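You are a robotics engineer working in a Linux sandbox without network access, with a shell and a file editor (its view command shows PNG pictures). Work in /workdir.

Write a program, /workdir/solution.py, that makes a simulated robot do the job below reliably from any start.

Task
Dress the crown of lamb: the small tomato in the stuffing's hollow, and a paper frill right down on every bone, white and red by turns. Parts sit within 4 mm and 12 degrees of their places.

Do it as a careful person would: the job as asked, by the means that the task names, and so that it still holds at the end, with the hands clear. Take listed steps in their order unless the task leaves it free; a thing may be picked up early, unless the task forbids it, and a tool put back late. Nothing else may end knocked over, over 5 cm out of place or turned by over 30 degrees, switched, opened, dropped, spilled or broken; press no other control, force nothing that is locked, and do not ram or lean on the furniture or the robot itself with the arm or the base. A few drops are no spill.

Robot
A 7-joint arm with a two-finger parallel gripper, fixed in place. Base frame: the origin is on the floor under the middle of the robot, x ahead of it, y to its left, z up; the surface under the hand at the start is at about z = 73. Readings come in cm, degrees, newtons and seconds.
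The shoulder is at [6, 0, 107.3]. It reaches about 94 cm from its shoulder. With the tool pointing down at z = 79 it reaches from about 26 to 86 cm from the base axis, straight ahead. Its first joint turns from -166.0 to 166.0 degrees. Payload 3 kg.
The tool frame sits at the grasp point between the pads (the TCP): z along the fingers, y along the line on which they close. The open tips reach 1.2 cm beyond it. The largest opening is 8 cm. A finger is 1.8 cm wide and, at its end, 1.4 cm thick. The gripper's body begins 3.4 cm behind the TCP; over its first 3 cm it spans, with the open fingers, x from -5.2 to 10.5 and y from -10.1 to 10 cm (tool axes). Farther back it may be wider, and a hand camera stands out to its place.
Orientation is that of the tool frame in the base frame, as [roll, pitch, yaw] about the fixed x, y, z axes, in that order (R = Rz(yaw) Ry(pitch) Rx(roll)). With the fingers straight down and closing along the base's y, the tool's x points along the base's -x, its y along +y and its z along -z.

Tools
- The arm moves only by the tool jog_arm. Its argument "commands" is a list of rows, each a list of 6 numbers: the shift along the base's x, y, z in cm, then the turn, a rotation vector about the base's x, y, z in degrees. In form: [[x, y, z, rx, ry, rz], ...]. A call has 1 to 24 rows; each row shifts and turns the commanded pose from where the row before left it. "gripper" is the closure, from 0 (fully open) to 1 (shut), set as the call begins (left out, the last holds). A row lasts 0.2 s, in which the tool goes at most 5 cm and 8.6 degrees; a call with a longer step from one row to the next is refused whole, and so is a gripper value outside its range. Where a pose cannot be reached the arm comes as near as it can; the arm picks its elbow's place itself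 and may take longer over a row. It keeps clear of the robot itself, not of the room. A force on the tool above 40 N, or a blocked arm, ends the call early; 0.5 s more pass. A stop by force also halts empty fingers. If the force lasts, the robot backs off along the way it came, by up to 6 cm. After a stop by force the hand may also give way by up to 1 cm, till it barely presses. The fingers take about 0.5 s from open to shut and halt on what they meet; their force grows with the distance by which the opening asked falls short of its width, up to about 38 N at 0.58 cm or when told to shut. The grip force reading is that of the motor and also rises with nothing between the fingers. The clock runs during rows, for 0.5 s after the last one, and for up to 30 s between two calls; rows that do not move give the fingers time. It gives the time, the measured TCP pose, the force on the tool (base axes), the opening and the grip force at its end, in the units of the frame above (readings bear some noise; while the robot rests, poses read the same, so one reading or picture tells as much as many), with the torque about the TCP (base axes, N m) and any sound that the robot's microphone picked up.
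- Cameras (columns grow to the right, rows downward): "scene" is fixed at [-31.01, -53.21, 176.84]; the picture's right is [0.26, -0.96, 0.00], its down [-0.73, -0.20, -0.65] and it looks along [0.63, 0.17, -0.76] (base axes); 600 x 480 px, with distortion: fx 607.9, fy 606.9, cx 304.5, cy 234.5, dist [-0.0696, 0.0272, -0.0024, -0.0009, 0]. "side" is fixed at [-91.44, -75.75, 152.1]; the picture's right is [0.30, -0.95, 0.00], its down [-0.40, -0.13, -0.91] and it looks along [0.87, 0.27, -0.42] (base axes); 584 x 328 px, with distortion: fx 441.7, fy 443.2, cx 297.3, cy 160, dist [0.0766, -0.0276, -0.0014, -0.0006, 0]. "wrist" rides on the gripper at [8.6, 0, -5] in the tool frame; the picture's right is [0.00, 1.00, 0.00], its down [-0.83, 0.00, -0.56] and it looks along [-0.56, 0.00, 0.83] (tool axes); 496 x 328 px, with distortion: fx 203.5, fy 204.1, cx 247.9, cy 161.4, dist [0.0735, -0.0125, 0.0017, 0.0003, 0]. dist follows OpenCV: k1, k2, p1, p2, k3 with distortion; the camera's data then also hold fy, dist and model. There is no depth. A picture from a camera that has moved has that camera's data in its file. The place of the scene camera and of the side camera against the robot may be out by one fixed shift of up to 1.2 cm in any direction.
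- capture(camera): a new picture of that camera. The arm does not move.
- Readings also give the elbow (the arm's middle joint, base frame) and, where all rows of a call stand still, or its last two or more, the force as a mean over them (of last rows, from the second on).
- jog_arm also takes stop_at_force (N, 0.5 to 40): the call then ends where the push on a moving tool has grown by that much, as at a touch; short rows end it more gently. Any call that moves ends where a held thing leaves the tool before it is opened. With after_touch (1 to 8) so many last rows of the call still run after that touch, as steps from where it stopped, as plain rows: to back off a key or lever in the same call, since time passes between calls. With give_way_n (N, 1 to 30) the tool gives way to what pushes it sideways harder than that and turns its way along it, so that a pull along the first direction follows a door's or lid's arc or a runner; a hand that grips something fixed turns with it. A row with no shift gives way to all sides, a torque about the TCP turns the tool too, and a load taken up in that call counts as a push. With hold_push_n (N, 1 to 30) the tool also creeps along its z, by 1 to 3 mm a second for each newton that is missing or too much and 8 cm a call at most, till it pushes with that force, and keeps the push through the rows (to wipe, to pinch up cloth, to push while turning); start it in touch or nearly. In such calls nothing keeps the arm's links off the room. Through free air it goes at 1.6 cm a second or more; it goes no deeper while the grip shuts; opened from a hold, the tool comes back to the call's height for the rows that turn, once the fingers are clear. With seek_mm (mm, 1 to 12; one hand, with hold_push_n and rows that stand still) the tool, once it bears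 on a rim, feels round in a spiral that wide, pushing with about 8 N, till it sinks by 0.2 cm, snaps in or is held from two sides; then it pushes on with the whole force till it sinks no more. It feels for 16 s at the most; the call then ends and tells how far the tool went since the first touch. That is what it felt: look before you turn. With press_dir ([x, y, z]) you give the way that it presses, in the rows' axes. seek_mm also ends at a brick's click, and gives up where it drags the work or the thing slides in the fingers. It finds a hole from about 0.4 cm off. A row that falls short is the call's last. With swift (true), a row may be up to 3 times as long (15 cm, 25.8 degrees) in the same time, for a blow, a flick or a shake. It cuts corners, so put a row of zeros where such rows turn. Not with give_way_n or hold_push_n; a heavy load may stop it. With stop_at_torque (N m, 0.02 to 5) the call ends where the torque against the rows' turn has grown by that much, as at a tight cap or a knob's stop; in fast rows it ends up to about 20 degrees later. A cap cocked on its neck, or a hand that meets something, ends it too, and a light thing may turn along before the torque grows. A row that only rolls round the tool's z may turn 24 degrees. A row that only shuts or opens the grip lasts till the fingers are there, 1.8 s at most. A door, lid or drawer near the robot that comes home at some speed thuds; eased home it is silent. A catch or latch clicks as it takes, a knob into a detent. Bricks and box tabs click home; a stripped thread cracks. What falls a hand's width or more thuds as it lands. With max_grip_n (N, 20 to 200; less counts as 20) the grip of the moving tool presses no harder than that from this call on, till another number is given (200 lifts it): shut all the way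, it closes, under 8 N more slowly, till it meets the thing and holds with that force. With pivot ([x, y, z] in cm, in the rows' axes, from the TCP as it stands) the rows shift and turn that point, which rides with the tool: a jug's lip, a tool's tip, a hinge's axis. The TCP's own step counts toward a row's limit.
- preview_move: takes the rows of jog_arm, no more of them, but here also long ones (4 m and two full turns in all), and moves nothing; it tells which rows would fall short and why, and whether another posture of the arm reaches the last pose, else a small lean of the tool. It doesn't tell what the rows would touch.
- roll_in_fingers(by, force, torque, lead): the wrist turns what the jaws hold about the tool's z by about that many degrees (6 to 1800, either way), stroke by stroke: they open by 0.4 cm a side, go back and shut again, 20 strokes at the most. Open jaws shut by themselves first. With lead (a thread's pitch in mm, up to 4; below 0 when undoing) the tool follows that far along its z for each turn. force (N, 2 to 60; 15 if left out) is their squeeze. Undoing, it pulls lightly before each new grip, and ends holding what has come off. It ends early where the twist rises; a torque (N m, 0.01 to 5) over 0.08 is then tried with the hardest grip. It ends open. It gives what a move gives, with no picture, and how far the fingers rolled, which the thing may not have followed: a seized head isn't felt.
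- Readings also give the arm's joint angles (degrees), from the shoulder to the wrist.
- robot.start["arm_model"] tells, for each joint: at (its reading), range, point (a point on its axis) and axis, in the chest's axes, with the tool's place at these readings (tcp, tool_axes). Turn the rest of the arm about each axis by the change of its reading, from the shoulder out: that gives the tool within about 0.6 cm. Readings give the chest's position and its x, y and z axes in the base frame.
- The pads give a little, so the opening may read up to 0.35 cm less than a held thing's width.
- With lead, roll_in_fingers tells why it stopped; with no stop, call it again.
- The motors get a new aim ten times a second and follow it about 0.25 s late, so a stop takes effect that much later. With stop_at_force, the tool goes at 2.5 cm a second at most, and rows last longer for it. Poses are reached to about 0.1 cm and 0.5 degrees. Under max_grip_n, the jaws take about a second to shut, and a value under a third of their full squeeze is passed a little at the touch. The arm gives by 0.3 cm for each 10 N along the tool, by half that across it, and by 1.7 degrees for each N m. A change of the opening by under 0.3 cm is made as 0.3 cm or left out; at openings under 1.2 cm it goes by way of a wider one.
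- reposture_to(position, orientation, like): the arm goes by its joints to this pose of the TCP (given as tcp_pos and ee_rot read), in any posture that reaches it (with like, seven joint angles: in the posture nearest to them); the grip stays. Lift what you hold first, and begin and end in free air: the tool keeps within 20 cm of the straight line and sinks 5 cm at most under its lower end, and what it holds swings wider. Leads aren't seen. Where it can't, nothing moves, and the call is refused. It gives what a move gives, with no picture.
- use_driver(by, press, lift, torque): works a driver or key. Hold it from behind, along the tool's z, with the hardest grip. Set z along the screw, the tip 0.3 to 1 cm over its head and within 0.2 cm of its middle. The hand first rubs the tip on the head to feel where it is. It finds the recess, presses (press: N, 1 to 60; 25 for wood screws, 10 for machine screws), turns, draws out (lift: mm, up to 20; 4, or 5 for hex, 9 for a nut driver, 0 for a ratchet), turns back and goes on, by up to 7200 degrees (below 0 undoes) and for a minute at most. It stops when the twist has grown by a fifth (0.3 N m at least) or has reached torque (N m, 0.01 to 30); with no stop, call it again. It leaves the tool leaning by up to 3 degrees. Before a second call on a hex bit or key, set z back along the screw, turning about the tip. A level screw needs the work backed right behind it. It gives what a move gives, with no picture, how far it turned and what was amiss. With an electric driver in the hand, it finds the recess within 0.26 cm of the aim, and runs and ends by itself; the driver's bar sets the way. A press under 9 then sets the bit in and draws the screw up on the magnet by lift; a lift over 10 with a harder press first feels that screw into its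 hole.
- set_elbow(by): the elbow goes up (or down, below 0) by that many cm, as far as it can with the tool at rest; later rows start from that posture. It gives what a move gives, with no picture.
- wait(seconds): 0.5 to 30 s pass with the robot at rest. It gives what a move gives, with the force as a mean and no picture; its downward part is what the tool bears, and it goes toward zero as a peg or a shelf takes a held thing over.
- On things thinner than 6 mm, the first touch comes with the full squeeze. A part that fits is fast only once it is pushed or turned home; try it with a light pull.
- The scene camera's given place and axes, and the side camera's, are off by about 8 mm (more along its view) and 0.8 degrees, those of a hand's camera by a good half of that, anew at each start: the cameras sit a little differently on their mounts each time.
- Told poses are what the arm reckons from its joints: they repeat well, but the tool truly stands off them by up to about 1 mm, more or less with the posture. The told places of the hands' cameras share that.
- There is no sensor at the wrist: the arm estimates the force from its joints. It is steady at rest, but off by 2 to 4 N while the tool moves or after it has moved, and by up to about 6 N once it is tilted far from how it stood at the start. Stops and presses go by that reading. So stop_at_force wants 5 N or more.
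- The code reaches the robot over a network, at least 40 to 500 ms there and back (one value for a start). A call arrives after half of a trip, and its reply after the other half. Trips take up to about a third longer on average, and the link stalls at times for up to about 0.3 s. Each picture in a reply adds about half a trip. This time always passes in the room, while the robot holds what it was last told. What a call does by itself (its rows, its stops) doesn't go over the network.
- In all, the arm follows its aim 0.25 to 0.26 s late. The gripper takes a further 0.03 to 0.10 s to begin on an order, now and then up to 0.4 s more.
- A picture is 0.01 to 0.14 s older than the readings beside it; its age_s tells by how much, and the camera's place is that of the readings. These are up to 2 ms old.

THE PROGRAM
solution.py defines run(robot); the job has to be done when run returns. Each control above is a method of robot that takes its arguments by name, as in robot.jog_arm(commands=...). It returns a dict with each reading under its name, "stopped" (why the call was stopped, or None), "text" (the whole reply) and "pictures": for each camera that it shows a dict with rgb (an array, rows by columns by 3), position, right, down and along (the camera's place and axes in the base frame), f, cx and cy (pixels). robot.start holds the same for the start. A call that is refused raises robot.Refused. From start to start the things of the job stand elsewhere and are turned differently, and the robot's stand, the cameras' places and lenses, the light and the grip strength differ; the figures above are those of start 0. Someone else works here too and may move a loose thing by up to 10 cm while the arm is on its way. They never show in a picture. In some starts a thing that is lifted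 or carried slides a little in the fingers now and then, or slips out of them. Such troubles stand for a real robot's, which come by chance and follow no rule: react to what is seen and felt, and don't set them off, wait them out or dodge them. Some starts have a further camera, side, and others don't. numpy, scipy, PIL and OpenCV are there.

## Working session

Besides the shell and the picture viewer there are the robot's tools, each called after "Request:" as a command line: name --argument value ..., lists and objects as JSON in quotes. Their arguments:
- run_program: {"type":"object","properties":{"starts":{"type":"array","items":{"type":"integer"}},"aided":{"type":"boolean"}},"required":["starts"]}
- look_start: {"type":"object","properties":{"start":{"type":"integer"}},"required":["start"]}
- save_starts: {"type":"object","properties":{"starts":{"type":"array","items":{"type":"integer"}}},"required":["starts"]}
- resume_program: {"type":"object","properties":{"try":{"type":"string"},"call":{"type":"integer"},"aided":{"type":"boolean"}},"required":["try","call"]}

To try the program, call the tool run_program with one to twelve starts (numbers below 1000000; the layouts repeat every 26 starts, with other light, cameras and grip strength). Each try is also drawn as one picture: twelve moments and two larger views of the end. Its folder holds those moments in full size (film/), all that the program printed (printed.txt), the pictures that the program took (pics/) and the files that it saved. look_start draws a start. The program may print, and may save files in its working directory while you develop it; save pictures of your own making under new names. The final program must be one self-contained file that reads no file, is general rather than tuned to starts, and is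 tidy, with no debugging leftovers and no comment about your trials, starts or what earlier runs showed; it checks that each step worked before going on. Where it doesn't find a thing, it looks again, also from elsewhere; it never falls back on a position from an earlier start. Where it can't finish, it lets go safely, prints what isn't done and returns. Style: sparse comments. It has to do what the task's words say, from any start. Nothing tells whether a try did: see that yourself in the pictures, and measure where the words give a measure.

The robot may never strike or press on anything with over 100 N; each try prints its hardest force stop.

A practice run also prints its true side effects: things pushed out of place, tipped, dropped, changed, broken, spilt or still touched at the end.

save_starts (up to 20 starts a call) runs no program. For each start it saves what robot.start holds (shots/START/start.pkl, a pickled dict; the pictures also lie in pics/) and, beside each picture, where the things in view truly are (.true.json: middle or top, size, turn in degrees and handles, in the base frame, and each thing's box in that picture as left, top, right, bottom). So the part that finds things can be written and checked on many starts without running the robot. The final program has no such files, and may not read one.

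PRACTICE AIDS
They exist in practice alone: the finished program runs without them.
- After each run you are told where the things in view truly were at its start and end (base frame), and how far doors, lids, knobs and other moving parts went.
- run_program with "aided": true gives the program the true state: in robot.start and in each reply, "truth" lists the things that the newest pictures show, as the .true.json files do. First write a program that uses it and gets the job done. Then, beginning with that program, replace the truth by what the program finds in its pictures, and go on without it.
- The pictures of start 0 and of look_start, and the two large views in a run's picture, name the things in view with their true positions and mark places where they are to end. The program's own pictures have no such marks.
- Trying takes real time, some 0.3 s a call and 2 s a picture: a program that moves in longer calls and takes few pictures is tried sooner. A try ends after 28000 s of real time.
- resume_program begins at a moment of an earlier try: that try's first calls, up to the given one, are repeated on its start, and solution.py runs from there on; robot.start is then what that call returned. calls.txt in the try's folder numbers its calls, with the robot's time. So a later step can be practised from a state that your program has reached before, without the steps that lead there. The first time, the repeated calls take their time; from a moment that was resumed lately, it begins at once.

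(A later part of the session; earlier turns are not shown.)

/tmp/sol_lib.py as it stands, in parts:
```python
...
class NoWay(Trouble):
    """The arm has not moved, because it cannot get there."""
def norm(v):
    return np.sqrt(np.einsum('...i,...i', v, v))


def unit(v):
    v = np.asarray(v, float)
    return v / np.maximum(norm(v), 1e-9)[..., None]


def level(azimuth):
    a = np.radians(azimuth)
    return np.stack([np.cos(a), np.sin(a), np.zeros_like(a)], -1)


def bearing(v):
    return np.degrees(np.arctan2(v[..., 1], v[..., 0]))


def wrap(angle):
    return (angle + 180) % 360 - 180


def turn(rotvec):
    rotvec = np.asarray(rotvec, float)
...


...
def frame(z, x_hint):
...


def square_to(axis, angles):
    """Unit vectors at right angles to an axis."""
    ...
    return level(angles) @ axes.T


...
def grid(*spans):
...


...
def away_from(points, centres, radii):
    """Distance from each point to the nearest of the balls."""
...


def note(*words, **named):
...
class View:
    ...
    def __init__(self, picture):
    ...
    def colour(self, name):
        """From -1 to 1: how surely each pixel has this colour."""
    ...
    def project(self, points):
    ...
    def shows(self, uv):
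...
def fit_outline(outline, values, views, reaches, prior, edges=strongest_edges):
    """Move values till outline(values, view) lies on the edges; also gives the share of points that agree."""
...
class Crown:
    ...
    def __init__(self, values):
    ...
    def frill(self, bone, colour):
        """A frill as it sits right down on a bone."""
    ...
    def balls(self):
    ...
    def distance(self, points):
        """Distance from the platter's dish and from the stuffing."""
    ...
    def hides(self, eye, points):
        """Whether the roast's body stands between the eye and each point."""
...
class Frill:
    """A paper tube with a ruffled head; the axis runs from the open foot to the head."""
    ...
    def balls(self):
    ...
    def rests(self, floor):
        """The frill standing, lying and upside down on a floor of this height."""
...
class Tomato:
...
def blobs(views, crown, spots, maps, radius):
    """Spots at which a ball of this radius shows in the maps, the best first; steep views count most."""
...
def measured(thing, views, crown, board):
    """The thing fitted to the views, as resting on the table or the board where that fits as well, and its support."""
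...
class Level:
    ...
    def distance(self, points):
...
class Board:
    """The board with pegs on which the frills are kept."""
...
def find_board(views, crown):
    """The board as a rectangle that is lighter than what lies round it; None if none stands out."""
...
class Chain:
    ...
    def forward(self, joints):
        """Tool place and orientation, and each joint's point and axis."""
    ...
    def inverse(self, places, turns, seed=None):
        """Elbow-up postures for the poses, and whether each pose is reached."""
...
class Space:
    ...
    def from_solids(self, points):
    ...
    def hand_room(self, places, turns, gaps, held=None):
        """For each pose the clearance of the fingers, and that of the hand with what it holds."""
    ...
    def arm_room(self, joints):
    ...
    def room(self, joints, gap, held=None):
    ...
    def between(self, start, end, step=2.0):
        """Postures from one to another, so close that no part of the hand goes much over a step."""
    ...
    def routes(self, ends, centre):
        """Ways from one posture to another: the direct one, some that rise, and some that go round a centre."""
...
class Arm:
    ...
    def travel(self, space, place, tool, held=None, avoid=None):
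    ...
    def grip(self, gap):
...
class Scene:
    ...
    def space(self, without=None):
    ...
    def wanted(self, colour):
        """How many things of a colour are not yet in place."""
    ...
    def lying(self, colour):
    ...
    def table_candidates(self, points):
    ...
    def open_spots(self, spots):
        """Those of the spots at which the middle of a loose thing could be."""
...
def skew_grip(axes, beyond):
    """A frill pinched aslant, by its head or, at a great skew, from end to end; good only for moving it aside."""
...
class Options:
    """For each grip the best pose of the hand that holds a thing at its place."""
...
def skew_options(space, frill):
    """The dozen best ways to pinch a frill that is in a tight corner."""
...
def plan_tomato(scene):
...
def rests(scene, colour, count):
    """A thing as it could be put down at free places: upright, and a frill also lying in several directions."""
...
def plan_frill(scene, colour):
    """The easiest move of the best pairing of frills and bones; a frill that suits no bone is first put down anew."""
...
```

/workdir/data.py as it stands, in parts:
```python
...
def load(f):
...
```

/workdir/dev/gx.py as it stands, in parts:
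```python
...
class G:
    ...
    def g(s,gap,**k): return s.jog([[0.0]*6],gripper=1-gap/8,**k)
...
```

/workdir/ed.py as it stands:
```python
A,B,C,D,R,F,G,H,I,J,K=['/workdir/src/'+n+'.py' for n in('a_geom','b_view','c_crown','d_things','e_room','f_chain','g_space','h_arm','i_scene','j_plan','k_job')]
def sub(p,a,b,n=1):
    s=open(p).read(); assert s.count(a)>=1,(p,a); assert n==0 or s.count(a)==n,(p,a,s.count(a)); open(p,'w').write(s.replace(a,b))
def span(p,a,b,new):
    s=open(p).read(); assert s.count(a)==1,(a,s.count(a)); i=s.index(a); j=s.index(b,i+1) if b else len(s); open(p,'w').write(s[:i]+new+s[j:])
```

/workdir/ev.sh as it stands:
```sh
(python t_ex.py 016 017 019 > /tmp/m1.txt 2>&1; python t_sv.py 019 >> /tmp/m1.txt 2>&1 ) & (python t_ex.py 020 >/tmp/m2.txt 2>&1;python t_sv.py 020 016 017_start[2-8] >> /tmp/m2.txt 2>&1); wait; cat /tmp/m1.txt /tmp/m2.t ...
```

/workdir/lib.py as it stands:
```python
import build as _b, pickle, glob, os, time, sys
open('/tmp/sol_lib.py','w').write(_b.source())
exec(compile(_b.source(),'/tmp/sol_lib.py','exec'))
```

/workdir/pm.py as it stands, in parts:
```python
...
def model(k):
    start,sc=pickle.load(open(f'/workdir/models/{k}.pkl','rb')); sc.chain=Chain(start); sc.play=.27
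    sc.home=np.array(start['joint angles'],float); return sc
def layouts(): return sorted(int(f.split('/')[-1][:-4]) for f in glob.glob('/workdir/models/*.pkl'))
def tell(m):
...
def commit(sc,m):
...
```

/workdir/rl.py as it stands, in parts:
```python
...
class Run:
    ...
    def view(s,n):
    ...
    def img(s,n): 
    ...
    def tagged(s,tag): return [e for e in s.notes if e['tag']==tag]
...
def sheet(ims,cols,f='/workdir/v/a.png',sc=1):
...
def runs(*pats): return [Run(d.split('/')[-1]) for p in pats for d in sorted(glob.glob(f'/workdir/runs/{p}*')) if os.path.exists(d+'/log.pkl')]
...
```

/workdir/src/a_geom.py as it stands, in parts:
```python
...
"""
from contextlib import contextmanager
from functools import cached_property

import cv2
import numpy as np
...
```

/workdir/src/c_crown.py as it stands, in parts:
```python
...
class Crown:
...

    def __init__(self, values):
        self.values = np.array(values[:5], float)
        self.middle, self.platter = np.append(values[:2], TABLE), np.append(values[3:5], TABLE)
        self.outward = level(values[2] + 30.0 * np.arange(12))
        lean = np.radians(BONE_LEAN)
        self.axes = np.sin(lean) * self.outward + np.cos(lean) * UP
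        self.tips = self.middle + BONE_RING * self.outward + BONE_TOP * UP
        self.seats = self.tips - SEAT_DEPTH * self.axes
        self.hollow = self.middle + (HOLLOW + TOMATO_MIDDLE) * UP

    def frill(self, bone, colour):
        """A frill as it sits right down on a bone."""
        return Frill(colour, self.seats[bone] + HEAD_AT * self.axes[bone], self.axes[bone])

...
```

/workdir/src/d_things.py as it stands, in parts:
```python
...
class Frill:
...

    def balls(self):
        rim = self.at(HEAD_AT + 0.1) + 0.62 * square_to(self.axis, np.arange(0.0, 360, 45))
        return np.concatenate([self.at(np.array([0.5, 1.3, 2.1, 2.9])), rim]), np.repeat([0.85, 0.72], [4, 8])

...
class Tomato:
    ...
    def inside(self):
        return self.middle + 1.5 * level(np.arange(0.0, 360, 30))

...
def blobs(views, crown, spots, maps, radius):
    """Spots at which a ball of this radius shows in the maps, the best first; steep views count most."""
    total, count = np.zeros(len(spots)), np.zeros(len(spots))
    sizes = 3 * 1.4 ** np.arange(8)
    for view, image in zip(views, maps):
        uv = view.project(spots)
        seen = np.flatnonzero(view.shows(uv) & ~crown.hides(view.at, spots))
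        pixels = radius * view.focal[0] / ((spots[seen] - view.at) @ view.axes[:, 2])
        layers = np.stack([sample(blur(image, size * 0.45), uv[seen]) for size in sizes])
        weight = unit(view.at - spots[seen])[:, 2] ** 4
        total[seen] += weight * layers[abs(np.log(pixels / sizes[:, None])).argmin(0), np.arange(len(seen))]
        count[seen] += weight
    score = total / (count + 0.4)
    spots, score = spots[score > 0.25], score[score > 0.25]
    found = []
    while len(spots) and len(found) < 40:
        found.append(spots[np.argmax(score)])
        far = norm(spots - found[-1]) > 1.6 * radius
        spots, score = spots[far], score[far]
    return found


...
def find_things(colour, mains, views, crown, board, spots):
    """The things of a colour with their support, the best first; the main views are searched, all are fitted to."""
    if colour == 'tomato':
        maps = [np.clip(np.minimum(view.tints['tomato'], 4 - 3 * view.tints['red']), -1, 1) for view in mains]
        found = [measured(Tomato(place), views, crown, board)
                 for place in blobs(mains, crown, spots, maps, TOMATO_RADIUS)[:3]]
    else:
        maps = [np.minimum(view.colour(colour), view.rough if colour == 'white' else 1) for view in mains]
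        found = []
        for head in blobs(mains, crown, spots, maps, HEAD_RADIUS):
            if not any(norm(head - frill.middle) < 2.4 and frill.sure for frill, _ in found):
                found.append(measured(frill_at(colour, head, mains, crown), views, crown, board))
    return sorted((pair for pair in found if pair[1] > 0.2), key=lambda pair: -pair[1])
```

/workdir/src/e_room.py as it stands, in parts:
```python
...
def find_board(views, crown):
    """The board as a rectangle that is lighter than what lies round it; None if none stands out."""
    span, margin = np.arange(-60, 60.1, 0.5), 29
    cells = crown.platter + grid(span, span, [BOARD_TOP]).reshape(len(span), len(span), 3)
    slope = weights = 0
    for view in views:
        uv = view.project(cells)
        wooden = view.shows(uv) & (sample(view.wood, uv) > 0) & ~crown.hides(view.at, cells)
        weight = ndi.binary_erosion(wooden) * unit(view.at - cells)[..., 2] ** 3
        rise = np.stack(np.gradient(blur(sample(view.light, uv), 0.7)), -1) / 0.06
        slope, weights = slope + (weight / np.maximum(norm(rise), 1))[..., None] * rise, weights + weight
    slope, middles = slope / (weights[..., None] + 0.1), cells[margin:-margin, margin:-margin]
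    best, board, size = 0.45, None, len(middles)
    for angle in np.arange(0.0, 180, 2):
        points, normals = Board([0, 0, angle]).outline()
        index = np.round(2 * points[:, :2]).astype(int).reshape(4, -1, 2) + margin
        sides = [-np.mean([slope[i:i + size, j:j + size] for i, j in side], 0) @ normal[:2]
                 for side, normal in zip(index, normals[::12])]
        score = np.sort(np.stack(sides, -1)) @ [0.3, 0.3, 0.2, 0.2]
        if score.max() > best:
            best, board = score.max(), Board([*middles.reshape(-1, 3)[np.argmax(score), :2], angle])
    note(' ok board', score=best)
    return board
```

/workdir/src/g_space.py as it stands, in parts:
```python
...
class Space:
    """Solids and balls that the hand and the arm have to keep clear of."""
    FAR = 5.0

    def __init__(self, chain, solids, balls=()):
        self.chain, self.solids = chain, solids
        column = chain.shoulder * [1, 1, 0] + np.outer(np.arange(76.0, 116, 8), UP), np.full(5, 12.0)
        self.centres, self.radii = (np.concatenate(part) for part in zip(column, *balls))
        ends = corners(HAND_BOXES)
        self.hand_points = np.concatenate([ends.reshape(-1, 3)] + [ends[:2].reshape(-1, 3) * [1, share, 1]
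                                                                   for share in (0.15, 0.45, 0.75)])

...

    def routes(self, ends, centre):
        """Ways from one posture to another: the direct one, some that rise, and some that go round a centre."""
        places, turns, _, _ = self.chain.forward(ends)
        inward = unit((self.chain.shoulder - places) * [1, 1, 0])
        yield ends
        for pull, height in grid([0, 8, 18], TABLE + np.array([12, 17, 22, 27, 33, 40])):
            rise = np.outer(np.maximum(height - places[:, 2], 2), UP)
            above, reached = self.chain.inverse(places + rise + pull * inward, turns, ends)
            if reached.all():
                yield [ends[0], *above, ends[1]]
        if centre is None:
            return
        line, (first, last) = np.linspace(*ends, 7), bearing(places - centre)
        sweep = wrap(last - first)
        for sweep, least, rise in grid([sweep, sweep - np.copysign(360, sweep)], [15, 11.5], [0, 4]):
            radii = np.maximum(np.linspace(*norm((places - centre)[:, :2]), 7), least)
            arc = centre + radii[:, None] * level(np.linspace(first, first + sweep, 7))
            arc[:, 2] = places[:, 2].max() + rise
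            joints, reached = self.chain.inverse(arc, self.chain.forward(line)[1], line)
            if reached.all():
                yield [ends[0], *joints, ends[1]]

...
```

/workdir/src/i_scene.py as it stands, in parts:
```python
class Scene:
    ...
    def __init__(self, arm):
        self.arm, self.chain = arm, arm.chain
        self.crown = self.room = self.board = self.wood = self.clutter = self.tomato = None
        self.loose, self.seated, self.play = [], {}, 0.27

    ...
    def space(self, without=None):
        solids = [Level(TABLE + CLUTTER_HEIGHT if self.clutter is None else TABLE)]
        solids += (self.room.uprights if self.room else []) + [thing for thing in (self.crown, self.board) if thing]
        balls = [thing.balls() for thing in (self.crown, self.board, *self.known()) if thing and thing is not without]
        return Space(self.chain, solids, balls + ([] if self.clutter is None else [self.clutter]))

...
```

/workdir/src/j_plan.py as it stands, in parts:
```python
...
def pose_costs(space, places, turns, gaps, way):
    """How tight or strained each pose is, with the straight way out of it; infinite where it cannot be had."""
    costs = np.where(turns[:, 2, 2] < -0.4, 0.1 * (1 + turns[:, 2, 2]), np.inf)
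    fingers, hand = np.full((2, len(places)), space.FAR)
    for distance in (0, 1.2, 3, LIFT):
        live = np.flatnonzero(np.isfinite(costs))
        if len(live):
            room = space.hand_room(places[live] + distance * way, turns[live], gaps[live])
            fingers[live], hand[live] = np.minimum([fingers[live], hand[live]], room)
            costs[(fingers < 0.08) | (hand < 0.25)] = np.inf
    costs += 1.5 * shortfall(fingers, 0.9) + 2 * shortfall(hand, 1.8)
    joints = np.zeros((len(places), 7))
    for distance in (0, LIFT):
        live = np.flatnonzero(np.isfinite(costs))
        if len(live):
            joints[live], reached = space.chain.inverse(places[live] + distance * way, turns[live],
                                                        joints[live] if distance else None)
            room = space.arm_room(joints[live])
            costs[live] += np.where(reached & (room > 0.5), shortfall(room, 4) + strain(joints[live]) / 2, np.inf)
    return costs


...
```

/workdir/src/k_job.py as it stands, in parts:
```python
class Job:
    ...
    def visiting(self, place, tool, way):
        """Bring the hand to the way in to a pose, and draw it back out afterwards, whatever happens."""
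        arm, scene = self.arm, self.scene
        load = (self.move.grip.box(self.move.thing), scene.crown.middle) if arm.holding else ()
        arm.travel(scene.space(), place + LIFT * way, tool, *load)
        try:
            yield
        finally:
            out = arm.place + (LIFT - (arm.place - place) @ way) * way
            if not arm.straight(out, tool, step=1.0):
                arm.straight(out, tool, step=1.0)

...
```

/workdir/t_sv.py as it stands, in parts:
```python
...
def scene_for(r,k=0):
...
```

```bash
cd /workdir && cat > /tmp/t.py <<'EOF'
import sys; sys.path.insert(0,'/workdir')
from t_sv import *
r=Run('020_start20'); sc,CV,V,pts,T=scene_for(r); M=V[::3]; c=np.array([71.9,32.3,74.8]); ims=[]
allsp=sc.table_candidates(pts); spots=sc.open_spots(allsp); print((norm(allsp-c)<1.5).sum(),(norm(spots-c)<1.5).sum(),[u.distance(c) for u in sc.room.uprights])
for v in M:
    if v.shows(v.project(c)):
        u=v.project(c).astype(int); print(v.n,unit(v.at-c).round(2),sc.crown.hides(v.at,c[None]),v.tints['tomato'][u[1],u[0]-20:u[0]+21:3].round(1),v.rgb[u[1],u[0]-12:u[0]+13:6].tolist())
print(measured(Tomato(c),V,sc.crown,None)[1])
EOF
python /tmp/t.py
```

```text
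108 108 [np.float64(18.03392264634394), np.float64(62.59072176338918), np.float64(36.45407934141073)]
24 [-0.25  0.04  0.97] [False] [-2.3 -2.   0.8  2.3  1.5 -0.  -0.6 -0.6 -0.6  0.1  1.6  1.7 -0.5 -2.2] [[225, 71, 36], [255, 164, 172], [173, 144, 127], [248, 171, 174], [253, 95, 58]]
48 [ 0.18 -0.1   0.98] [False] [-2.1 -0.7  2.   1.3 -0.5 -1.4 -1.4 -1.2 -0.1  0.4  2.2  2.1 -0.6 -2.2] [[245, 93, 61], [206, 157, 123], [199, 146, 118], [253, 165, 168], [235, 73, 40]]
0.9991695880889893
```

```bash
cd /workdir && cat > /tmp/e1.py <<'EOF'
import sys; sys.path.insert(0,'/workdir')
from ed import *
span(D,'''        maps = [np.clip(np.minimum(view.tints['tomato']''','''        found = []
''','''        maps = [np.clip(np.minimum(view.tints['tomato'], 4 - 3 * view.tints['red']), -1, 1) for view in mains]
        maps = [cv2.morphologyEx(image, cv2.MORPH_CLOSE, np.ones((17, 17))) for image in maps]
        found = [measured(Tomato(place), views, crown, board)
                 for place in blobs(mains, crown, spots, maps, TOMATO_RADIUS)[:6]]
    else:
        maps = [np.minimum(view.colour(colour), view.detail / 0.02 - 1 if colour == 'white' else 1) for view in mains]
''')
sub(D,"self.middle + 1.5 * level(np.arange(0.0, 360, 30))","self.middle + 1.7 * level(np.arange(0.0, 360, 30))")
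EOF
python /tmp/e1.py; bash ev.sh
```

```text
/017_start2 false0.36[241, 243, 245] | w0.51 d0.4 a-2 | false0.36[569, 571, 573] | r0.64 d0.4 a3 | w0.39 d0.5 a-4 BAD[778, 780, 783] |
/017_start3
/017_start4 false0.39[97, 99, 101] | r0.45 d0.1 a-7 | -
/017_start6
/017_start7
/017_start8
019_start11
019_start13 r0.48 d0.2 a0 |
019_start14 r0.47 d0.2 a0
019_start15
019_start16 false0.30 | false0.33[195, 197, 199] | false0.33[310, 313, 315] | false0.29
019_start17 r0.52 d0.4 a0 |
019_start10 11s 13 0.19 
019_start11 12s 13 0.26 
019_start13 11s 12 0.21 g
019_start14 12s 12 0.32 g
019_start15 11s 12 0.17 g
019_start16 10s 13 0.19 
019_start17 13s 12 0.26 g
/019_start2 13s 12 0.20 g
020_start12
020_start20
020_start21 -
020_start22
020_start23 false0.37[494, 496, 499] | false0.32[637, 639, 642] | false0.36[822, 824, 826] | false0.33[855, 857, 859] | false0.34[861, 863, 866] | false0.37[1121, 1123, 1125] | -
020_start25
020_start12 14s 10 0.24 [54.  36.7 76.4] t0 near5.6 guess#2 white 0.77 d0.2 ax[ 0. -0.  1.] | g | g
020_start18 12s 13 0.19 
020_start19 11s 13 0.24 
020_start20 13s 12 0.22 g
020_start21 11s 12 0.21 g
020_start22 13s 12 0.20 g
020_start23 12s 11 0.24 g | g
020_start25 13s 12 0.25 g
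/016_start0 13s 13 0.18 
/016_start9 11s 13 0.30 
/017_start2 11s 12 0.21 g
/017_start3 11s 13 0.32 
/017_start4 11s 13 0.29 
/017_start5 11s 13 0.23 
/017_start6 11s 12 0.21 g
/017_start7 9s 13 0.08 
/017_start8 9s 11 0.21 g | g
```

```bash
cd /workdir && cat > /tmp/e1.py <<'EOF'
import sys; sys.path.insert(0,'/workdir')
from ed import *
span(G,'''    def routes(self, ends, centre):''',None,'''    def exits(self, end):
        """Postures over one end of a way, some of them drawn toward the robot; None for those out of reach."""
        (place,), (tool,), _, _ = self.chain.forward(end[None])
        pull, height = grid([0, 8, 18], TABLE + np.array([12, 17, 22, 27, 33, 40])).T
        inward = unit((self.chain.shoulder - place) * [1, 1, 0])
        places = place + np.outer(np.maximum(height - place[2], 2), UP) + np.outer(pull, inward)
        joints, reached = self.chain.inverse(places, np.array([tool] * len(places)), end)
        return [posture if good else None for posture, good in zip(joints, reached)]

    def arcs(self, ends, centre):
        places, line = self.chain.forward(ends)[0], np.linspace(*ends, 7)
        first, last = bearing(places - centre)
        sweep = wrap(last - first)
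        for sweep, least, rise in grid([sweep, sweep - np.copysign(360, sweep)], [15, 11.5], [0, 4]):
            radii = np.maximum(np.linspace(*norm((places - centre)[:, :2]), 7), least)
            arc = centre + radii[:, None] * level(np.linspace(first, first + sweep, 7))
            arc[:, 2] = places[:, 2].max() + rise
            joints, reached = self.chain.inverse(arc, self.chain.forward(line)[1], line)
            if reached.all():
                yield joints

    def detours(self, ends, centre):
        """Postures to go by: none, the same exit at both ends, an arc round the centre, and any two exits."""
        yield ()
        exits = [self.exits(end) for end in ends]
        for pair in chain(zip(*exits), () if centre is None else self.arcs(ends, centre), product(*exits)):
            if all(posture is not None for posture in pair):
                yield pair

    def route(self, start, goal, gap, held=None, centre=None):
        """Postures that lead from start to goal, if it can be done with ample room and not over the centre."""
        ends = np.array([start, goal])
        places, end_room = self.chain.forward(ends)[0], self.room(ends, gap, held) - 0.25

        @cache
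        def fault(first, second):
            path = self.between(np.array(first), np.array(second))
            passed, room = self.chain.forward(path)[0], self.room(path, gap, held)
            for grade, growth, ample in ((3, 0.03, 1.0), (2, 0.12, 2.0)):
                if (room < np.minimum((end_room + growth * norm(passed[:, None] - places)).min(1), ample)).any():
                    return grade
            if centre is None:
                return 0
            return int(norm((passed - centre)[:, :2]).min() < min(9.8, norm((places - centre)[:, :2]).min() - 0.4))

        best, least = None, 3
        for detour in self.detours(ends, centre):
            stops = [start, *detour, goal]
            legs = [(tuple(first), tuple(second)) for first, second in zip(stops, stops[1:])]
            if all(fault(*leg) < least for leg in [legs[-1], *legs]):
                best, least = stops, max(fault(*leg) for leg in legs)
            if least == 0:
                break
        if best is None:
            raise NoWay('no free way leads there')
        return best
''')
sub(A,"from functools import cached_property\n","from functools import cache, cached_property\nfrom itertools import chain, product\n")
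sub(A,"from itertools import chain, product\n","import itertools\n")
sub(A,"from contextlib import contextmanager\nfrom functools import cache, cached_property\nimport itertools\n","import itertools\nfrom contextlib import contextmanager\nfrom functools import cache, cached_property\n")
sub(G,"""        for pair in chain(zip(*exits), () if centre is None else self.arcs(ends, centre), product(*exits)):
            if all(posture is not None for posture in pair):
                yield pair
""","""        arcs = () if centre is None else self.arcs(ends, centre)
        for detour in itertools.chain(zip(*exits), arcs, itertools.product(*exits)):
            if all(posture is not None for posture in detour):
                yield detour
""")
# memory of failed poses
sub(G,'''    def __init__(self, chain, solids, balls=()):
        self.chain, self.solids = chain, solids''','''    def __init__(self, chain, solids, balls, failed):
        self.chain, self.solids, self.failed = chain, solids, failed''')
sub(G,'''"""Solids and balls that the hand and the arm have to keep clear of."""''','''"""Solids and balls that the hand and the arm have to keep clear of, and poses at which a step has failed."""''')
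sub(I,"self.loose, self.seated, self.play = [], {}, 0.27","self.loose, self.seated, self.failed, self.play = [], {}, [], 0.27")
sub(I,"balls + ([] if self.clutter is None else [self.clutter]))","balls + ([] if self.clutter is None else [self.clutter]), self.failed)")
sub(J,'''    joints = np.zeros((len(places), 7))
    for distance in (0, LIFT):''','''    for place, tool in space.failed:
        costs += 1.5 * ((norm(places - place) < 2) & (np.einsum('nij,ij->n', turns, tool) > 2.8))
    joints = np.zeros((len(places), 7))
    for distance in (0, LIFT):''')
sub(K,'''        arm.travel(scene.space(), place + LIFT * way, tool, *load)
        try:
            yield
        finally:''','''        scene.failed.append((place, tool))
        arm.travel(scene.space(), place + LIFT * way, tool, *load)
        try:
            yield
            scene.failed.pop()
        finally:''')
EOF
python /tmp/e1.py; python --version; sed -i 's/sc.play=.27/sc.play=.27; sc.failed=[]/' pm.py; cat > t_plan.py <<'EOF'
from pm import *
def routed(sc,m,q):
    ch=sc.chain; sp=sc.space(); t0=time.time()
    a=ch.inverse((m.taken[0]+LIFT*m.taken[2])[None],m.taken[1][None])[0][0]; b=ch.inverse((m.left[0]+LIFT*m.left[2])[None],m.left[1][None])[0][0]
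    try:
        sp.route(q,a,m.grip.taking); sp=sc.space(m.thing); st=sp.route(a,b,2.3,m.grip.box(m.thing),sc.crown.middle)
        P=ch.forward(np.concatenate([sp.between(x,y) for x,y in zip(st,st[1:])]))[0]; r=norm((P-sc.crown.middle)[:,:2])
        o='X' if r.min()<min(9.8,min(r[0],r[-1])-.4) else ''
    except NoWay: o='NOWAY'
    return b,o+(f'({time.time()-t0:.0f}s)' if time.time()-t0>3 else '')
if __name__=='__main__':
  for s in [int(a) for a in sys.argv[1:]] or layouts():
    sc=model(s); t0=time.time(); o=[]; q=sc.home
    for col in COLOURS:
        for k in range(14):
            if not sc.lying(col) or not sc.wanted(col): break
            m=plan_tomato(sc) if col=='tomato' else plan_frill(sc,col)
            if not np.isfinite(m.cost): o.append('INF'+tell(m)); break
            q,r=routed(sc,m,q)
            if m.cost>2 or r: o.append(tell(m)*int(m.cost>2)+r)
            commit(sc,m)
    print(s,len(sc.seated),'%.0fs'%(time.time()-t0),' '.join(o),flush=True)
EOF
(python t_plan.py 0 2 3 4 5 6 7 8 9 10 11 12 >/tmp/m1.txt 2>&1)& python t_plan.py 13 14 15 16 17 18 19 20 21 22 23 25 >/tmp/m2.txt 2>&1; wait; cat /tmp/m1.txt /tmp/m2.txt
```

```text
Python 3.13.15
Still running in the background as job /tmp/bash_jobs.1000/4086ad7394bd (pid 18180).
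```

```bash
cat /tmp/m1.txt /tmp/m2.txt
```

```text
0 12 50s [r [ 78. -33.] head a-30 t30/32 ->3 c2.6]
2 12 48s X
3 12 44s 
4 12 48s 
5 12 44s 
6 12 53s [r [78. 19.] skew7 a-95 t12/12 ->lay c5.7]
7 12 51s X [r [81. 45.] skew18 a52 t54/54 ->stand c4.6]
8 12 44s [w [58. 35.] head a90 t7/7 ->lay c4.7]
9 12 46s 
10 12 42s 
11 12 50s 
12 11 63s [w [65. 23.] tube a-90 t7/7 ->lay c5.6] INF[w [ 71. -23.] head a0 t0/16 ->10 cinf] [r [75. 47.] skew-39 a59 t32/21 ->lay c8.5]X
13 12 43s 
14 12 46s 
15 12 50s [w [54. 11.] head a-90 t7/7 ->lay c4.6]
16 12 49s [r [78. 28.] head a-38 t38/44 ->7 c2.1]
17 12 44s X
18 12 45s 
19 12 47s 
20 12 43s 
21 12 49s [r [85. 34.] skew-28 a0 t28/28 ->stand c5.2]
22 12 49s [w [35. 50.] head a90 t7/7 ->lay c4.1]
23 11 47s [r [80. 33.] skew-28 a-7 t29/29 ->stand c4.1]
25 11 51s INF[w [58. 10.] head a0 t83/16 ->7 cinf]
```

```bash
cd /workdir && sed -n '/move white \[58/,+6p' runs/020_start25/notes.txt | cut -c1-170; cat > /tmp/t.py <<'EOF'
import sys; sys.path.insert(0,'/workdir')
from rl import *
R=Run('020_start25'); print([n for n in R.pics if 268<n<280 or 364<n<380])
sheet([R.img(n) for n in R.pics if 272<n<279 or 366<n<378][:3]+[R.img(64)],2,sc=1.4)
for e in R.tagged('move'):
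    m=e['move']
    if m['cost']>5: print(m['taken'][0].round(2),m['taken'][1].round(2),m['grip']['head'].round(2),m['grip']['shut'],m['grip']['taking'],m['thing'])
EOF
python /tmp/t.py; grep -n "call 27" runs/020_start25/notes.txt | cut -c1-200
```

```text
 271 t461/438 move white [58.  10.5 74.1] ax[-0.59 -0.8   0.12] skew79 a92 t42/42 ->[ 37.  -33.1  74.2] c8.5
 275 t478/445 hover thing [ 0.07 -0.   -0.01] seen [ 0.05  0.01 -0.01] share 0.58 fill 1.0
   call 276 jog_arm stopped in row 15: the force on the tool changed at [57.82, 10.64, 75.12] []
 275 t485/449 TROUBLE the hand met something on its way down
 290 t508/462 crown [64.62 -3.08 -0.27 64.6  -3.07] [ 0.03 -0.03  0.44 -0.64  0.16  0.43] 0.72
 290 t508/462  ok seat 0 white red -1.0 share 0.31 up 0.09 off 0.14
 290 t508/463  ok seat 2 white red -1.0 share 0.5 up 0.12 off 0.13
 366 t632/581 move white [58.  10.5 74.1] ax[-0.58 -0.8   0.12] skew-65 a-85 t12/12 ->[ 37.  -33.1  74.2] c6.7
 369 t643/587 hover thing [ 0.06 -0.02 -0.01] seen [ 0.1   0.03 -0.01] share 0.41 fill 1.0
 374 t650/592 gripped true-exp [ 0.03  0.04 -0.09] tilt 84/83 gap 4.82 f 8.4
 379 t661/605 arrived true-exp [ 0.01 -0.02 -0.14] tilt 84/83 gap 4.82 f 7.8
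 390 t678/618   examined white [ 37.  -33.2  74.1] [0.99 0.01 0.12] 0.48
 390 t678/619 move white [ 37.  -33.2  74.1] ax[0.99 0.01 0.12] head a-45 t38/47 ->6 c1.2
 393 t682/621 hover thing [-0.   -0.06 -0.01] seen [-0.04 -0.06 -0.01] share 0.51 fill 1.0
[271, 275, 366, 369, 374, 379]
75:   call 276 jog_arm stopped in row 15: the force on the tool changed at [57.82, 10.64, 75.12] []Traceback (most recent call last):
  File "/tmp/t.py", line 4, in <module>
    sheet([R.img(n) for n in R.pics if 272<n<279 or 366<n<378][:3]+[R.img(64)],2,sc=1.4)
                                                                    ~~~~~^^^^
  File "/workdir/rl.py", line 16, in img
    im=cv2.imread(s.pics[n]['file']); cv2.putText(im,f'{s.d[-11:]} {n}',(4,14),0,.45,(0,255,0),1); return im
                  ~~~~~~^^^
KeyError: 64
```

View /workdir/v/a.png

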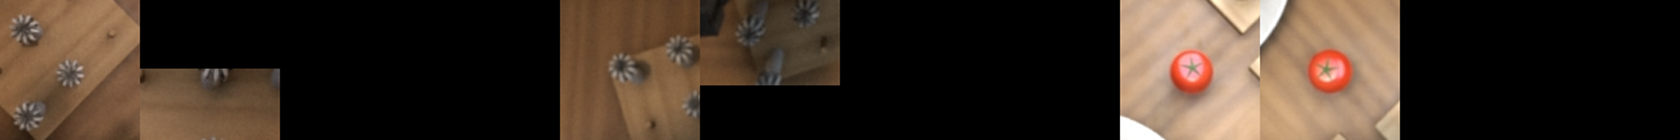

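```bash
cd /workdir && sed -i 's/+\[R.img(64)\]/+[R.img(271)]/' /tmp/t.py && python /tmp/t.py
```

```text
[271, 275, 366, 369, 374, 379]
[57.75 10.7  74.88] [[ 0.53 -0.71  0.47]
 [-0.53 -0.71 -0.47]
 [ 0.67 -0.   -0.74]] [-0.01  1.56  0.8 ] [4.77531129 4.47531129 4.17531129] 5.925311287360722 {'colour': 'white', 'head': array([57.01590702,  9.22454683, 74.28012989]), 'axis': array([-0.59360689, -0.79547673,  0.12185086])}
[58.01 10.49 74.92] [[-0.49  0.87  0.1 ]
 [ 0.85  0.5  -0.18]
 [-0.21  0.   -0.98]] [-0.49 -1.5   0.76] [4.65348753 4.35348753 4.05348753] 5.803487527896662 {'colour': 'white', 'head': array([57.03145542,  9.18785694, 74.28033211]), 'axis': array([-0.58135173, -0.80449543,  0.12172619])}
```

View /workdir/v/a.png

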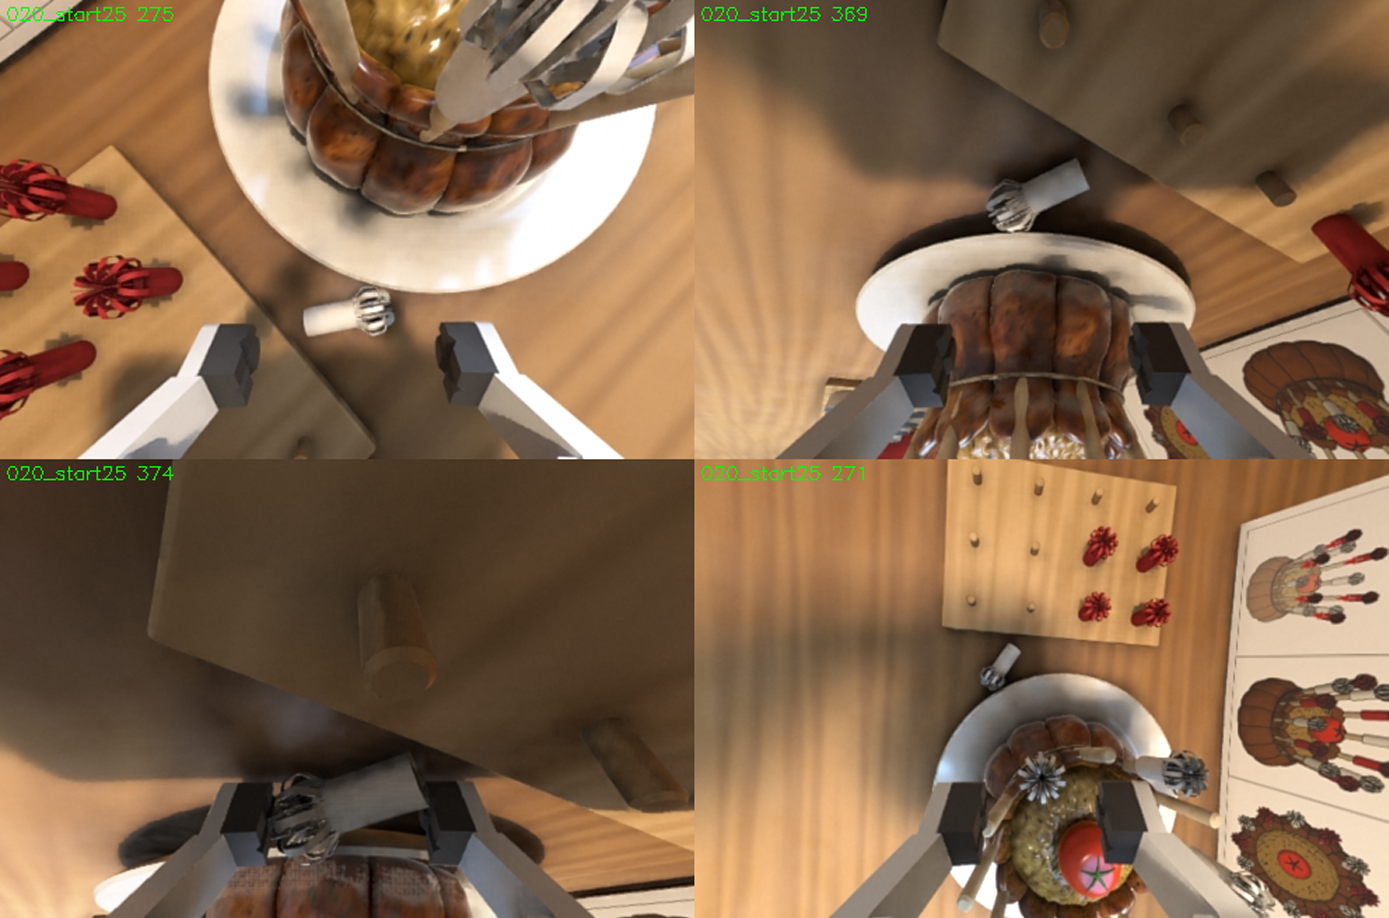

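```bash
cd /workdir && cat > /tmp/t.py <<'EOF'
import sys; sys.path.insert(0,'/workdir')
from pm import *
from rl import runs
o=[]
for r in runs('019','020'):
    k=int(r.d.split('start')[-1])%26; sc=model(k); T=[t for p in r.pics.values() for t in p['truth']]
    b=[t for t in T if t['name']=='frill board'][0]; c=[t for t in T if 'lamb' in t['name']][0]
    off=sc.crown.middle[:2]-c['centre'][:2]
    o.append(f"{k}:{(sc.board.middle[:2]-b['centre'][:2]-off).round(1)} {(bearing(sc.board.axes[:,0])-b['yaw']+45)%90-45:.0f}")
print(*o,b['size'])
EOF
python /tmp/t.py; cat > t_stress.py <<'EOF'
from pm import *
def scatter(sc,rng,src):
    while True:
        p=src[rng.integers(len(src))]+np.append(rng.normal(0,5,2),0); a=level(rng.uniform(0,360))
        f=Frill('white',p+1.6*a,a); onb=sc.board.distance(f.head*[1,1,0]+TABLE*UP)<0
        f=f.rests(TABLE+BOARD_TOP*onb)[1]; sp=sc.space(); C,Rr=f.balls()
        if onb and (sc.board.distance(C*[1,1,0]+TABLE*UP)>0).any(): continue
        if min(u.distance(C).min()-u.behind for u in sc.room.uprights)<.8: continue
        if (sp.from_solids(C)-Rr).min()>-.15 and (away_from(C,sp.centres,sp.radii)-Rr).min()>0: return f
def prepared(s):
    sc=model(s); src=np.array([f.middle for f in sc.loose if f.colour!='tomato' and norm(f.middle-sc.board.middle)<28]); sc.loose=[]
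    sc.seated={b:sc.crown.frill(b,'red' if b%2 else 'white') for b in range(12)}; sc.tomato=Tomato(sc.crown.hollow)
    return sc,src
if __name__=='__main__':
  for s in [int(a) for a in sys.argv[1:]]:
    sc,src=prepared(s); rng=np.random.default_rng(s); o=[]; n=[0,0,0]
    for i in range(20):
        f=scatter(sc,rng,src); sp=sc.space()
        if np.isfinite(Options(sp,f,FRILL_GRIPS).costs).any(): n[0]+=1; continue
        if np.isfinite(skew_options(sp,f).costs).any(): n[1]+=1; continue
        n[2]+=1; o.append(f"{f.middle.round(0)} reach{norm((f.middle-sc.chain.shoulder)[:2]):.0f} rim{norm((f.middle-sc.crown.platter)[:2])-13:.0f} up{[round(u.distance(f.middle)) for u in sc.room.uprights if u.distance(f.middle)<12]} b{sc.board.distance(f.middle):.0f}")
    print(s,n,' | '.join(o),flush=True)
EOF
(python t_stress.py 0 2 4 6 8 10 12 >/tmp/m1.txt 2>&1)& python t_stress.py 13 15 17 19 21 23 25 >/tmp/m2.txt 2>&1; wait; cat /tmp/m1.txt /tmp/m2.txt
```

```text
10:[ 0.2 -0. ] 0 11:[0.4 0.2] 0 13:[-0. -0.] -2 14:[0.2 0.1] 0 15:[ 0.  -0.2] 0 16:[0.  0.2] 0 17:[-0.   0.2] 1 2:[-0.1  0.1] -1 12:[0.1 0. ] -1 18:[-0.   0.1] -1 19:[-0.1  0.1] 0 20:[-0.1 -0.1] 0 21:[ 0. -0.] -2 22:[-0.1  0.1] 1 23:[ 0.2 -0.2] -2 25:[0.2 0. ] -2 [16.5, 23.0, 2.6]
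0 [10, 7, 3] [ 80. -34.  74.] reach81 rim26 up[8, 3] b6 | [ 73. -24.  74.] reach71 rim25 up[5] b4 | [ 87. -39.  74.] reach90 rim31 up[6, 4] b15
2 [10, 8, 2] [38. 84. 74.] reach90 rim24 up[7, 8] b2 | [57. 69. 74.] reach86 rim6 up[3] b7
4 [13, 6, 1] [31. 86. 74.] reach89 rim21 up[6, 11] b3
6 [11, 9, 0] 
8 [13, 6, 1] [79. 55. 74.] reach91 rim28 up[5, 5] b3
10 [14, 5, 1] [27. 86. 74.] reach88 rim28 up[3] b3
12 [8, 12, 0] 
13 [16, 4, 0] 
15 [6, 13, 1] [60. 35. 74.] reach65 rim25 up[5] b5
17 [8, 7, 5] [49. 78. 74.] reach88 rim19 up[4] b6 | [47. 78. 74.] reach89 rim20 up[4] b6 | [46. 82. 74.] reach91 rim24 up[3, 10] b7 | [42. 84. 74.] reach91 rim27 up[4, 6] b7 | [47. 81. 74.] reach91 rim23 up[3, 11] b7
19 [13, 6, 1] [18. 67. 74.] reach68 rim26 up[5] b4
21 [7, 12, 1] [84. 38. 74.] reach87 rim28 up[6, 8] b10
23 [11, 8, 1] [86. 30. 74.] reach85 rim26 up[10, 3] b9
25 [13, 6, 1] [58. 36. 74.] reach63 rim27 up[4] b5
```

```bash
cd /workdir && cat > /tmp/t.py <<'EOF'
import sys; sys.path.insert(0,'/workdir')
from t_stress import *
def why(sp,f):
    yaw, lean, tip = grid(np.arange(0.0, 360, 7.5), np.arange(-60.0, 61, 6), [0, -12, 12, -28, 28,-40,40]).T
    turns = frame(-UP, level(yaw)) @ turn(np.outer(lean, [0, 1, 0])) @ turn(np.outer(tip, [1, 0, 0]))
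    own = frame(f.axis, square_to(f.axis, 0.0)); G=[skew_grip(t.T@own,.8) for t in turns]
    P=f.head-np.einsum('nij,nj->ni',turns,[g.head for g in G]); gaps=np.array([g.taking for g in G])
    F,H=sp.hand_room(P,turns,gaps); F2,H2=np.min([sp.hand_room(P+d*UP,turns,gaps) for d in (1.2,3,7)],0); q,ok=sp.chain.inverse(P,turns); A=sp.arm_room(q); q2,ok2=sp.chain.inverse(P+7*UP,turns,q)
    C=dict(F=F>.08,H=H>.25,up=(F2>.08)&(H2>.25),ok=ok&ok2,A=A>.5)
    return {k:int(np.all([v for j,v in C.items() if j!=k],0).sum()) for k in [*C,'all']}
for s in [int(a) for a in sys.argv[1:]]:
    sc,src=prepared(s); rng=np.random.default_rng(s)
    for i in range(20):
        f=scatter(sc,rng,src); sp=sc.space()
        if min(u.distance(f.middle) for u in sc.room.uprights)>6.6: continue
        if np.isfinite(Options(sp,f,FRILL_GRIPS).costs).any() or np.isfinite(skew_options(sp,f).costs).any(): continue
        a=why(sp,f); c=sc.clutter; sc.clutter=c[0][:1],c[1][:1]; b=why(sc.space(),f); sc.clutter=c
        print(s,f.middle.round(),f.axis.round(1),a,'noclutter',b['all'],flush=True)
EOF
(python /tmp/t.py 0 2 4 8 10 25 >/tmp/m1.txt 2>&1)& python /tmp/t.py 15 17 19 21 23 >/tmp/m2.txt 2>&1; wait; cat /tmp/m1.txt /tmp/m2.txt
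```

```text
0 [ 80. -34.  74.] [0.3 0.9 0.1] {'F': 0, 'H': 0, 'up': 0, 'ok': 0, 'A': 6, 'all': 0} noclutter 0
0 [ 73. -24.  74.] [0.8 0.6 0.1] {'F': 0, 'H': 4, 'up': 0, 'ok': 0, 'A': 8, 'all': 0} noclutter 0
0 [ 87. -39.  74.] [ 0.9 -0.3  0.1] {'F': 0, 'H': 0, 'up': 0, 'ok': 0, 'A': 0, 'all': 0} noclutter 0
2 [38. 84. 74.] [-0.3 -0.9  0.1] {'F': 0, 'H': 0, 'up': 0, 'ok': 21, 'A': 0, 'all': 0} noclutter 0
2 [57. 69. 74.] [ 0.8 -0.5  0.1] {'F': 0, 'H': 0, 'up': 0, 'ok': 0, 'A': 0, 'all': 0} noclutter 0
4 [31. 86. 74.] [0.9 0.5 0.1] {'F': 0, 'H': 0, 'up': 0, 'ok': 1, 'A': 0, 'all': 0} noclutter 0
8 [79. 55. 74.] [-0.9  0.3  0.1] {'F': 0, 'H': 0, 'up': 0, 'ok': 0, 'A': 0, 'all': 0} noclutter 0
10 [27. 86. 74.] [-0.9 -0.5  0.1] {'F': 0, 'H': 0, 'up': 0, 'ok': 0, 'A': 0, 'all': 0} noclutter 0
25 [58. 36. 74.] [1.  0.1 0.1] {'F': 0, 'H': 5, 'up': 0, 'ok': 0, 'A': 5, 'all': 0} noclutter 0
15 [60. 35. 74.] [-1.  -0.2  0.1] {'F': 0, 'H': 8, 'up': 0, 'ok': 1, 'A': 12, 'all': 0} noclutter 0
17 [49. 78. 74.] [0.7 0.7 0.1] {'F': 0, 'H': 0, 'up': 0, 'ok': 3, 'A': 0, 'all': 0} noclutter 0
17 [47. 78. 74.] [0.5 0.9 0.1] {'F': 0, 'H': 0, 'up': 0, 'ok': 0, 'A': 0, 'all': 0} noclutter 0
17 [46. 82. 74.] [-0.2 -1.   0.1] {'F': 0, 'H': 0, 'up': 0, 'ok': 4, 'A': 0, 'all': 0} noclutter 0
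17 [42. 84. 74.] [ 0.4 -0.9  0.1] {'F': 0, 'H': 0, 'up': 0, 'ok': 1, 'A': 0, 'all': 0} noclutter 0
17 [47. 81. 74.] [0.8 0.6 0.1] {'F': 0, 'H': 0, 'up': 0, 'ok': 0, 'A': 0, 'all': 0} noclutter 0
19 [18. 67. 74.] [-0.9 -0.5  0.1] {'F': 1, 'H': 3, 'up': 0, 'ok': 0, 'A': 10, 'all': 0} noclutter 0
21 [84. 38. 74.] [0.3 0.9 0.1] {'F': 0, 'H': 0, 'up': 0, 'ok': 0, 'A': 0, 'all': 0} noclutter 0
23 [86. 30. 74.] [0.5 0.8 0.1] {'F': 0, 'H': 0, 'up': 0, 'ok': 0, 'A': 0, 'all': 0} noclutter 0
```

```bash
cd /workdir && cat > /tmp/e1.py <<'EOF'
import sys; sys.path.insert(0,'/workdir')
from ed import *
span(R,'''    def __init__(self, values):
        self.middle, self.axes = np.append(values[:2], TABLE), turn''','''    def balls(self):''','''    def __init__(self, values):
        self.values = np.array(values, float)
        self.middle, self.axes = np.append(values[:2], TABLE), turn(values[2] * UP)

    def outline(self, eye=None):
        """Points along the upper edges or, on the sides that face an eye, along the lower ones."""
        normals = np.repeat(level(np.arange(0.0, 360, 90)), 12, 0)
        square = normals + np.tile(np.linspace(-0.9, 0.9, 12), 4)[:, None] * np.cross(UP, normals)
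        points, normals = self.middle + square * [*BOARD_HALF, 0] @ self.axes.T, normals @ self.axes.T
        facing = np.zeros(len(points), bool) if eye is None else ((eye - points) * normals).sum(1) > 0
        return points + np.outer(~facing, BOARD_TOP * UP), normals

''')
sub(R,'''    note(' ok board', score=best)
    return board
''','''    note(' ok board', score=best)
    return board and Board(fit_outline(lambda values, view: Board(values).outline(view.at), board.values, views,
                                       (0.6, 0.45, 0.3, 0.2), lambda values: values - board.values)[0])
''')
EOF
python /tmp/e1.py; cat > /tmp/t.py <<'EOF'
import sys; sys.path.insert(0,'/workdir')
from pm import *
from rl import runs
o=[]
for r in runs(*sys.argv[1:]):
    k=int(r.d.split('start')[-1])%26; T=[t for p in r.pics.values() for t in p['truth']]
    n0=r.tagged('crown')[0]['pic']; M=[r.view(n) for n in [n for n in r.pics if n>n0][:24:3]]; B=find_board(M,r.crown)
    b=[t for t in T if t['name']=='frill board'][0]; c=[t for t in T if 'lamb' in t['name']][0]
    off=r.crown.middle[:2]-c['centre'][:2]
    o.append(f"{k}:{(B.middle[:2]-b['centre'][:2]-off).round(2)} {(bearing(B.axes[:,0])-b['yaw']+45)%90-45:.1f}")
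    st,sc=pickle.load(open(f'models/{k}.pkl','rb')); sc.board=B; pickle.dump((st,sc),open(f'models/{k}.pkl','wb'))
print(*o)
EOF
python /tmp/t.py 019 & python /tmp/t.py 020; wait
```

```text
10:[0.01 0.02] -0.4 11:[ 0.04 -0.01] 0.5 13:[0.03 0.  ] -0.2 14:[-0.07  0.04] -0.1 15:[ 0.04 -0.04] -0.0 16:[ 0.07 -0.01] 0.3 17:[-0.08  0.03] 0.4 2:[0.   0.06] 0.1
12:[0.04 0.01] 0.2 18:[-0.04 -0.06] 0.1 19:[-0.06  0.02] -0.3 20:[0.13 0.03] -0.1 21:[ 0.05 -0.01] -0.4 22:[0.11 0.18] -0.0 23:[-0.04 -0.13] -0.2 25:[0.05 0.  ] -0.7
```

```bash
cd /workdir && cat > /tmp/t.py <<'EOF'
import sys; sys.path.insert(0,'/workdir')
from pm import *
sc=model(25); f=[f for f in sc.loose if not f.upright][0]
for seated in (0,1):
    if seated: sc.seated={b:sc.crown.frill(b,'white') for b in range(0,12,2)}; sc.loose=[g for g in sc.loose if g.colour=='red' or g is f]
    sp=sc.space(f); O=skew_options(sp,f); print(O.costs.round(1))
    for i in range(3):
        print(O.places[i].round(1),O.turns[i][:,2].round(2),O.turns[i][:,1].round(2),O.grips[i].head.round(2),O.grips[i].taking.round(1),np.round(sp.hand_room(O.places[i:i+1],O.turns[i:i+1],O.grips[i].taking),2).ravel())
print(norm((f.head-sc.crown.platter)[:2]),sc.board.distance(f.foot),f.foot)
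EOF
python /tmp/t.py
```

```text
[inf inf inf inf inf inf inf inf inf inf inf inf]
[58.3 10.6 74.4] [-0.74  0.   -0.67] [ 0. -1. -0.] [-0.71  1.36  1.02] 5.5 [-1.44 -4.62]
[58.5 10.6 74.6] [-0.74  0.   -0.67] [ 0. -1. -0.] [-0.71  1.36  1.32] 5.5 [-1.19 -4.32]
[58.4 10.7 74.4] [-0.73 -0.21 -0.65] [ 0.15 -0.98  0.14] [-0.78  1.22  1.32] 5.2 [-0.97 -3.76]
[inf inf inf inf inf inf inf inf inf inf inf inf]
[58.3 10.6 74.4] [-0.74  0.   -0.67] [ 0. -1. -0.] [-0.71  1.36  1.02] 5.5 [-1.44 -4.62]
[58.5 10.6 74.6] [-0.74  0.   -0.67] [ 0. -1. -0.] [-0.71  1.36  1.32] 5.5 [-1.19 -4.32]
[58.4 10.7 74.4] [-0.73 -0.21 -0.65] [ 0.15 -0.98  0.14] [-0.78  1.22  1.32] 5.2 [-0.76 -3.76]
14.405881626660229 1.4570363620266207 [59.42007485 12.42043034 73.79271081]
```

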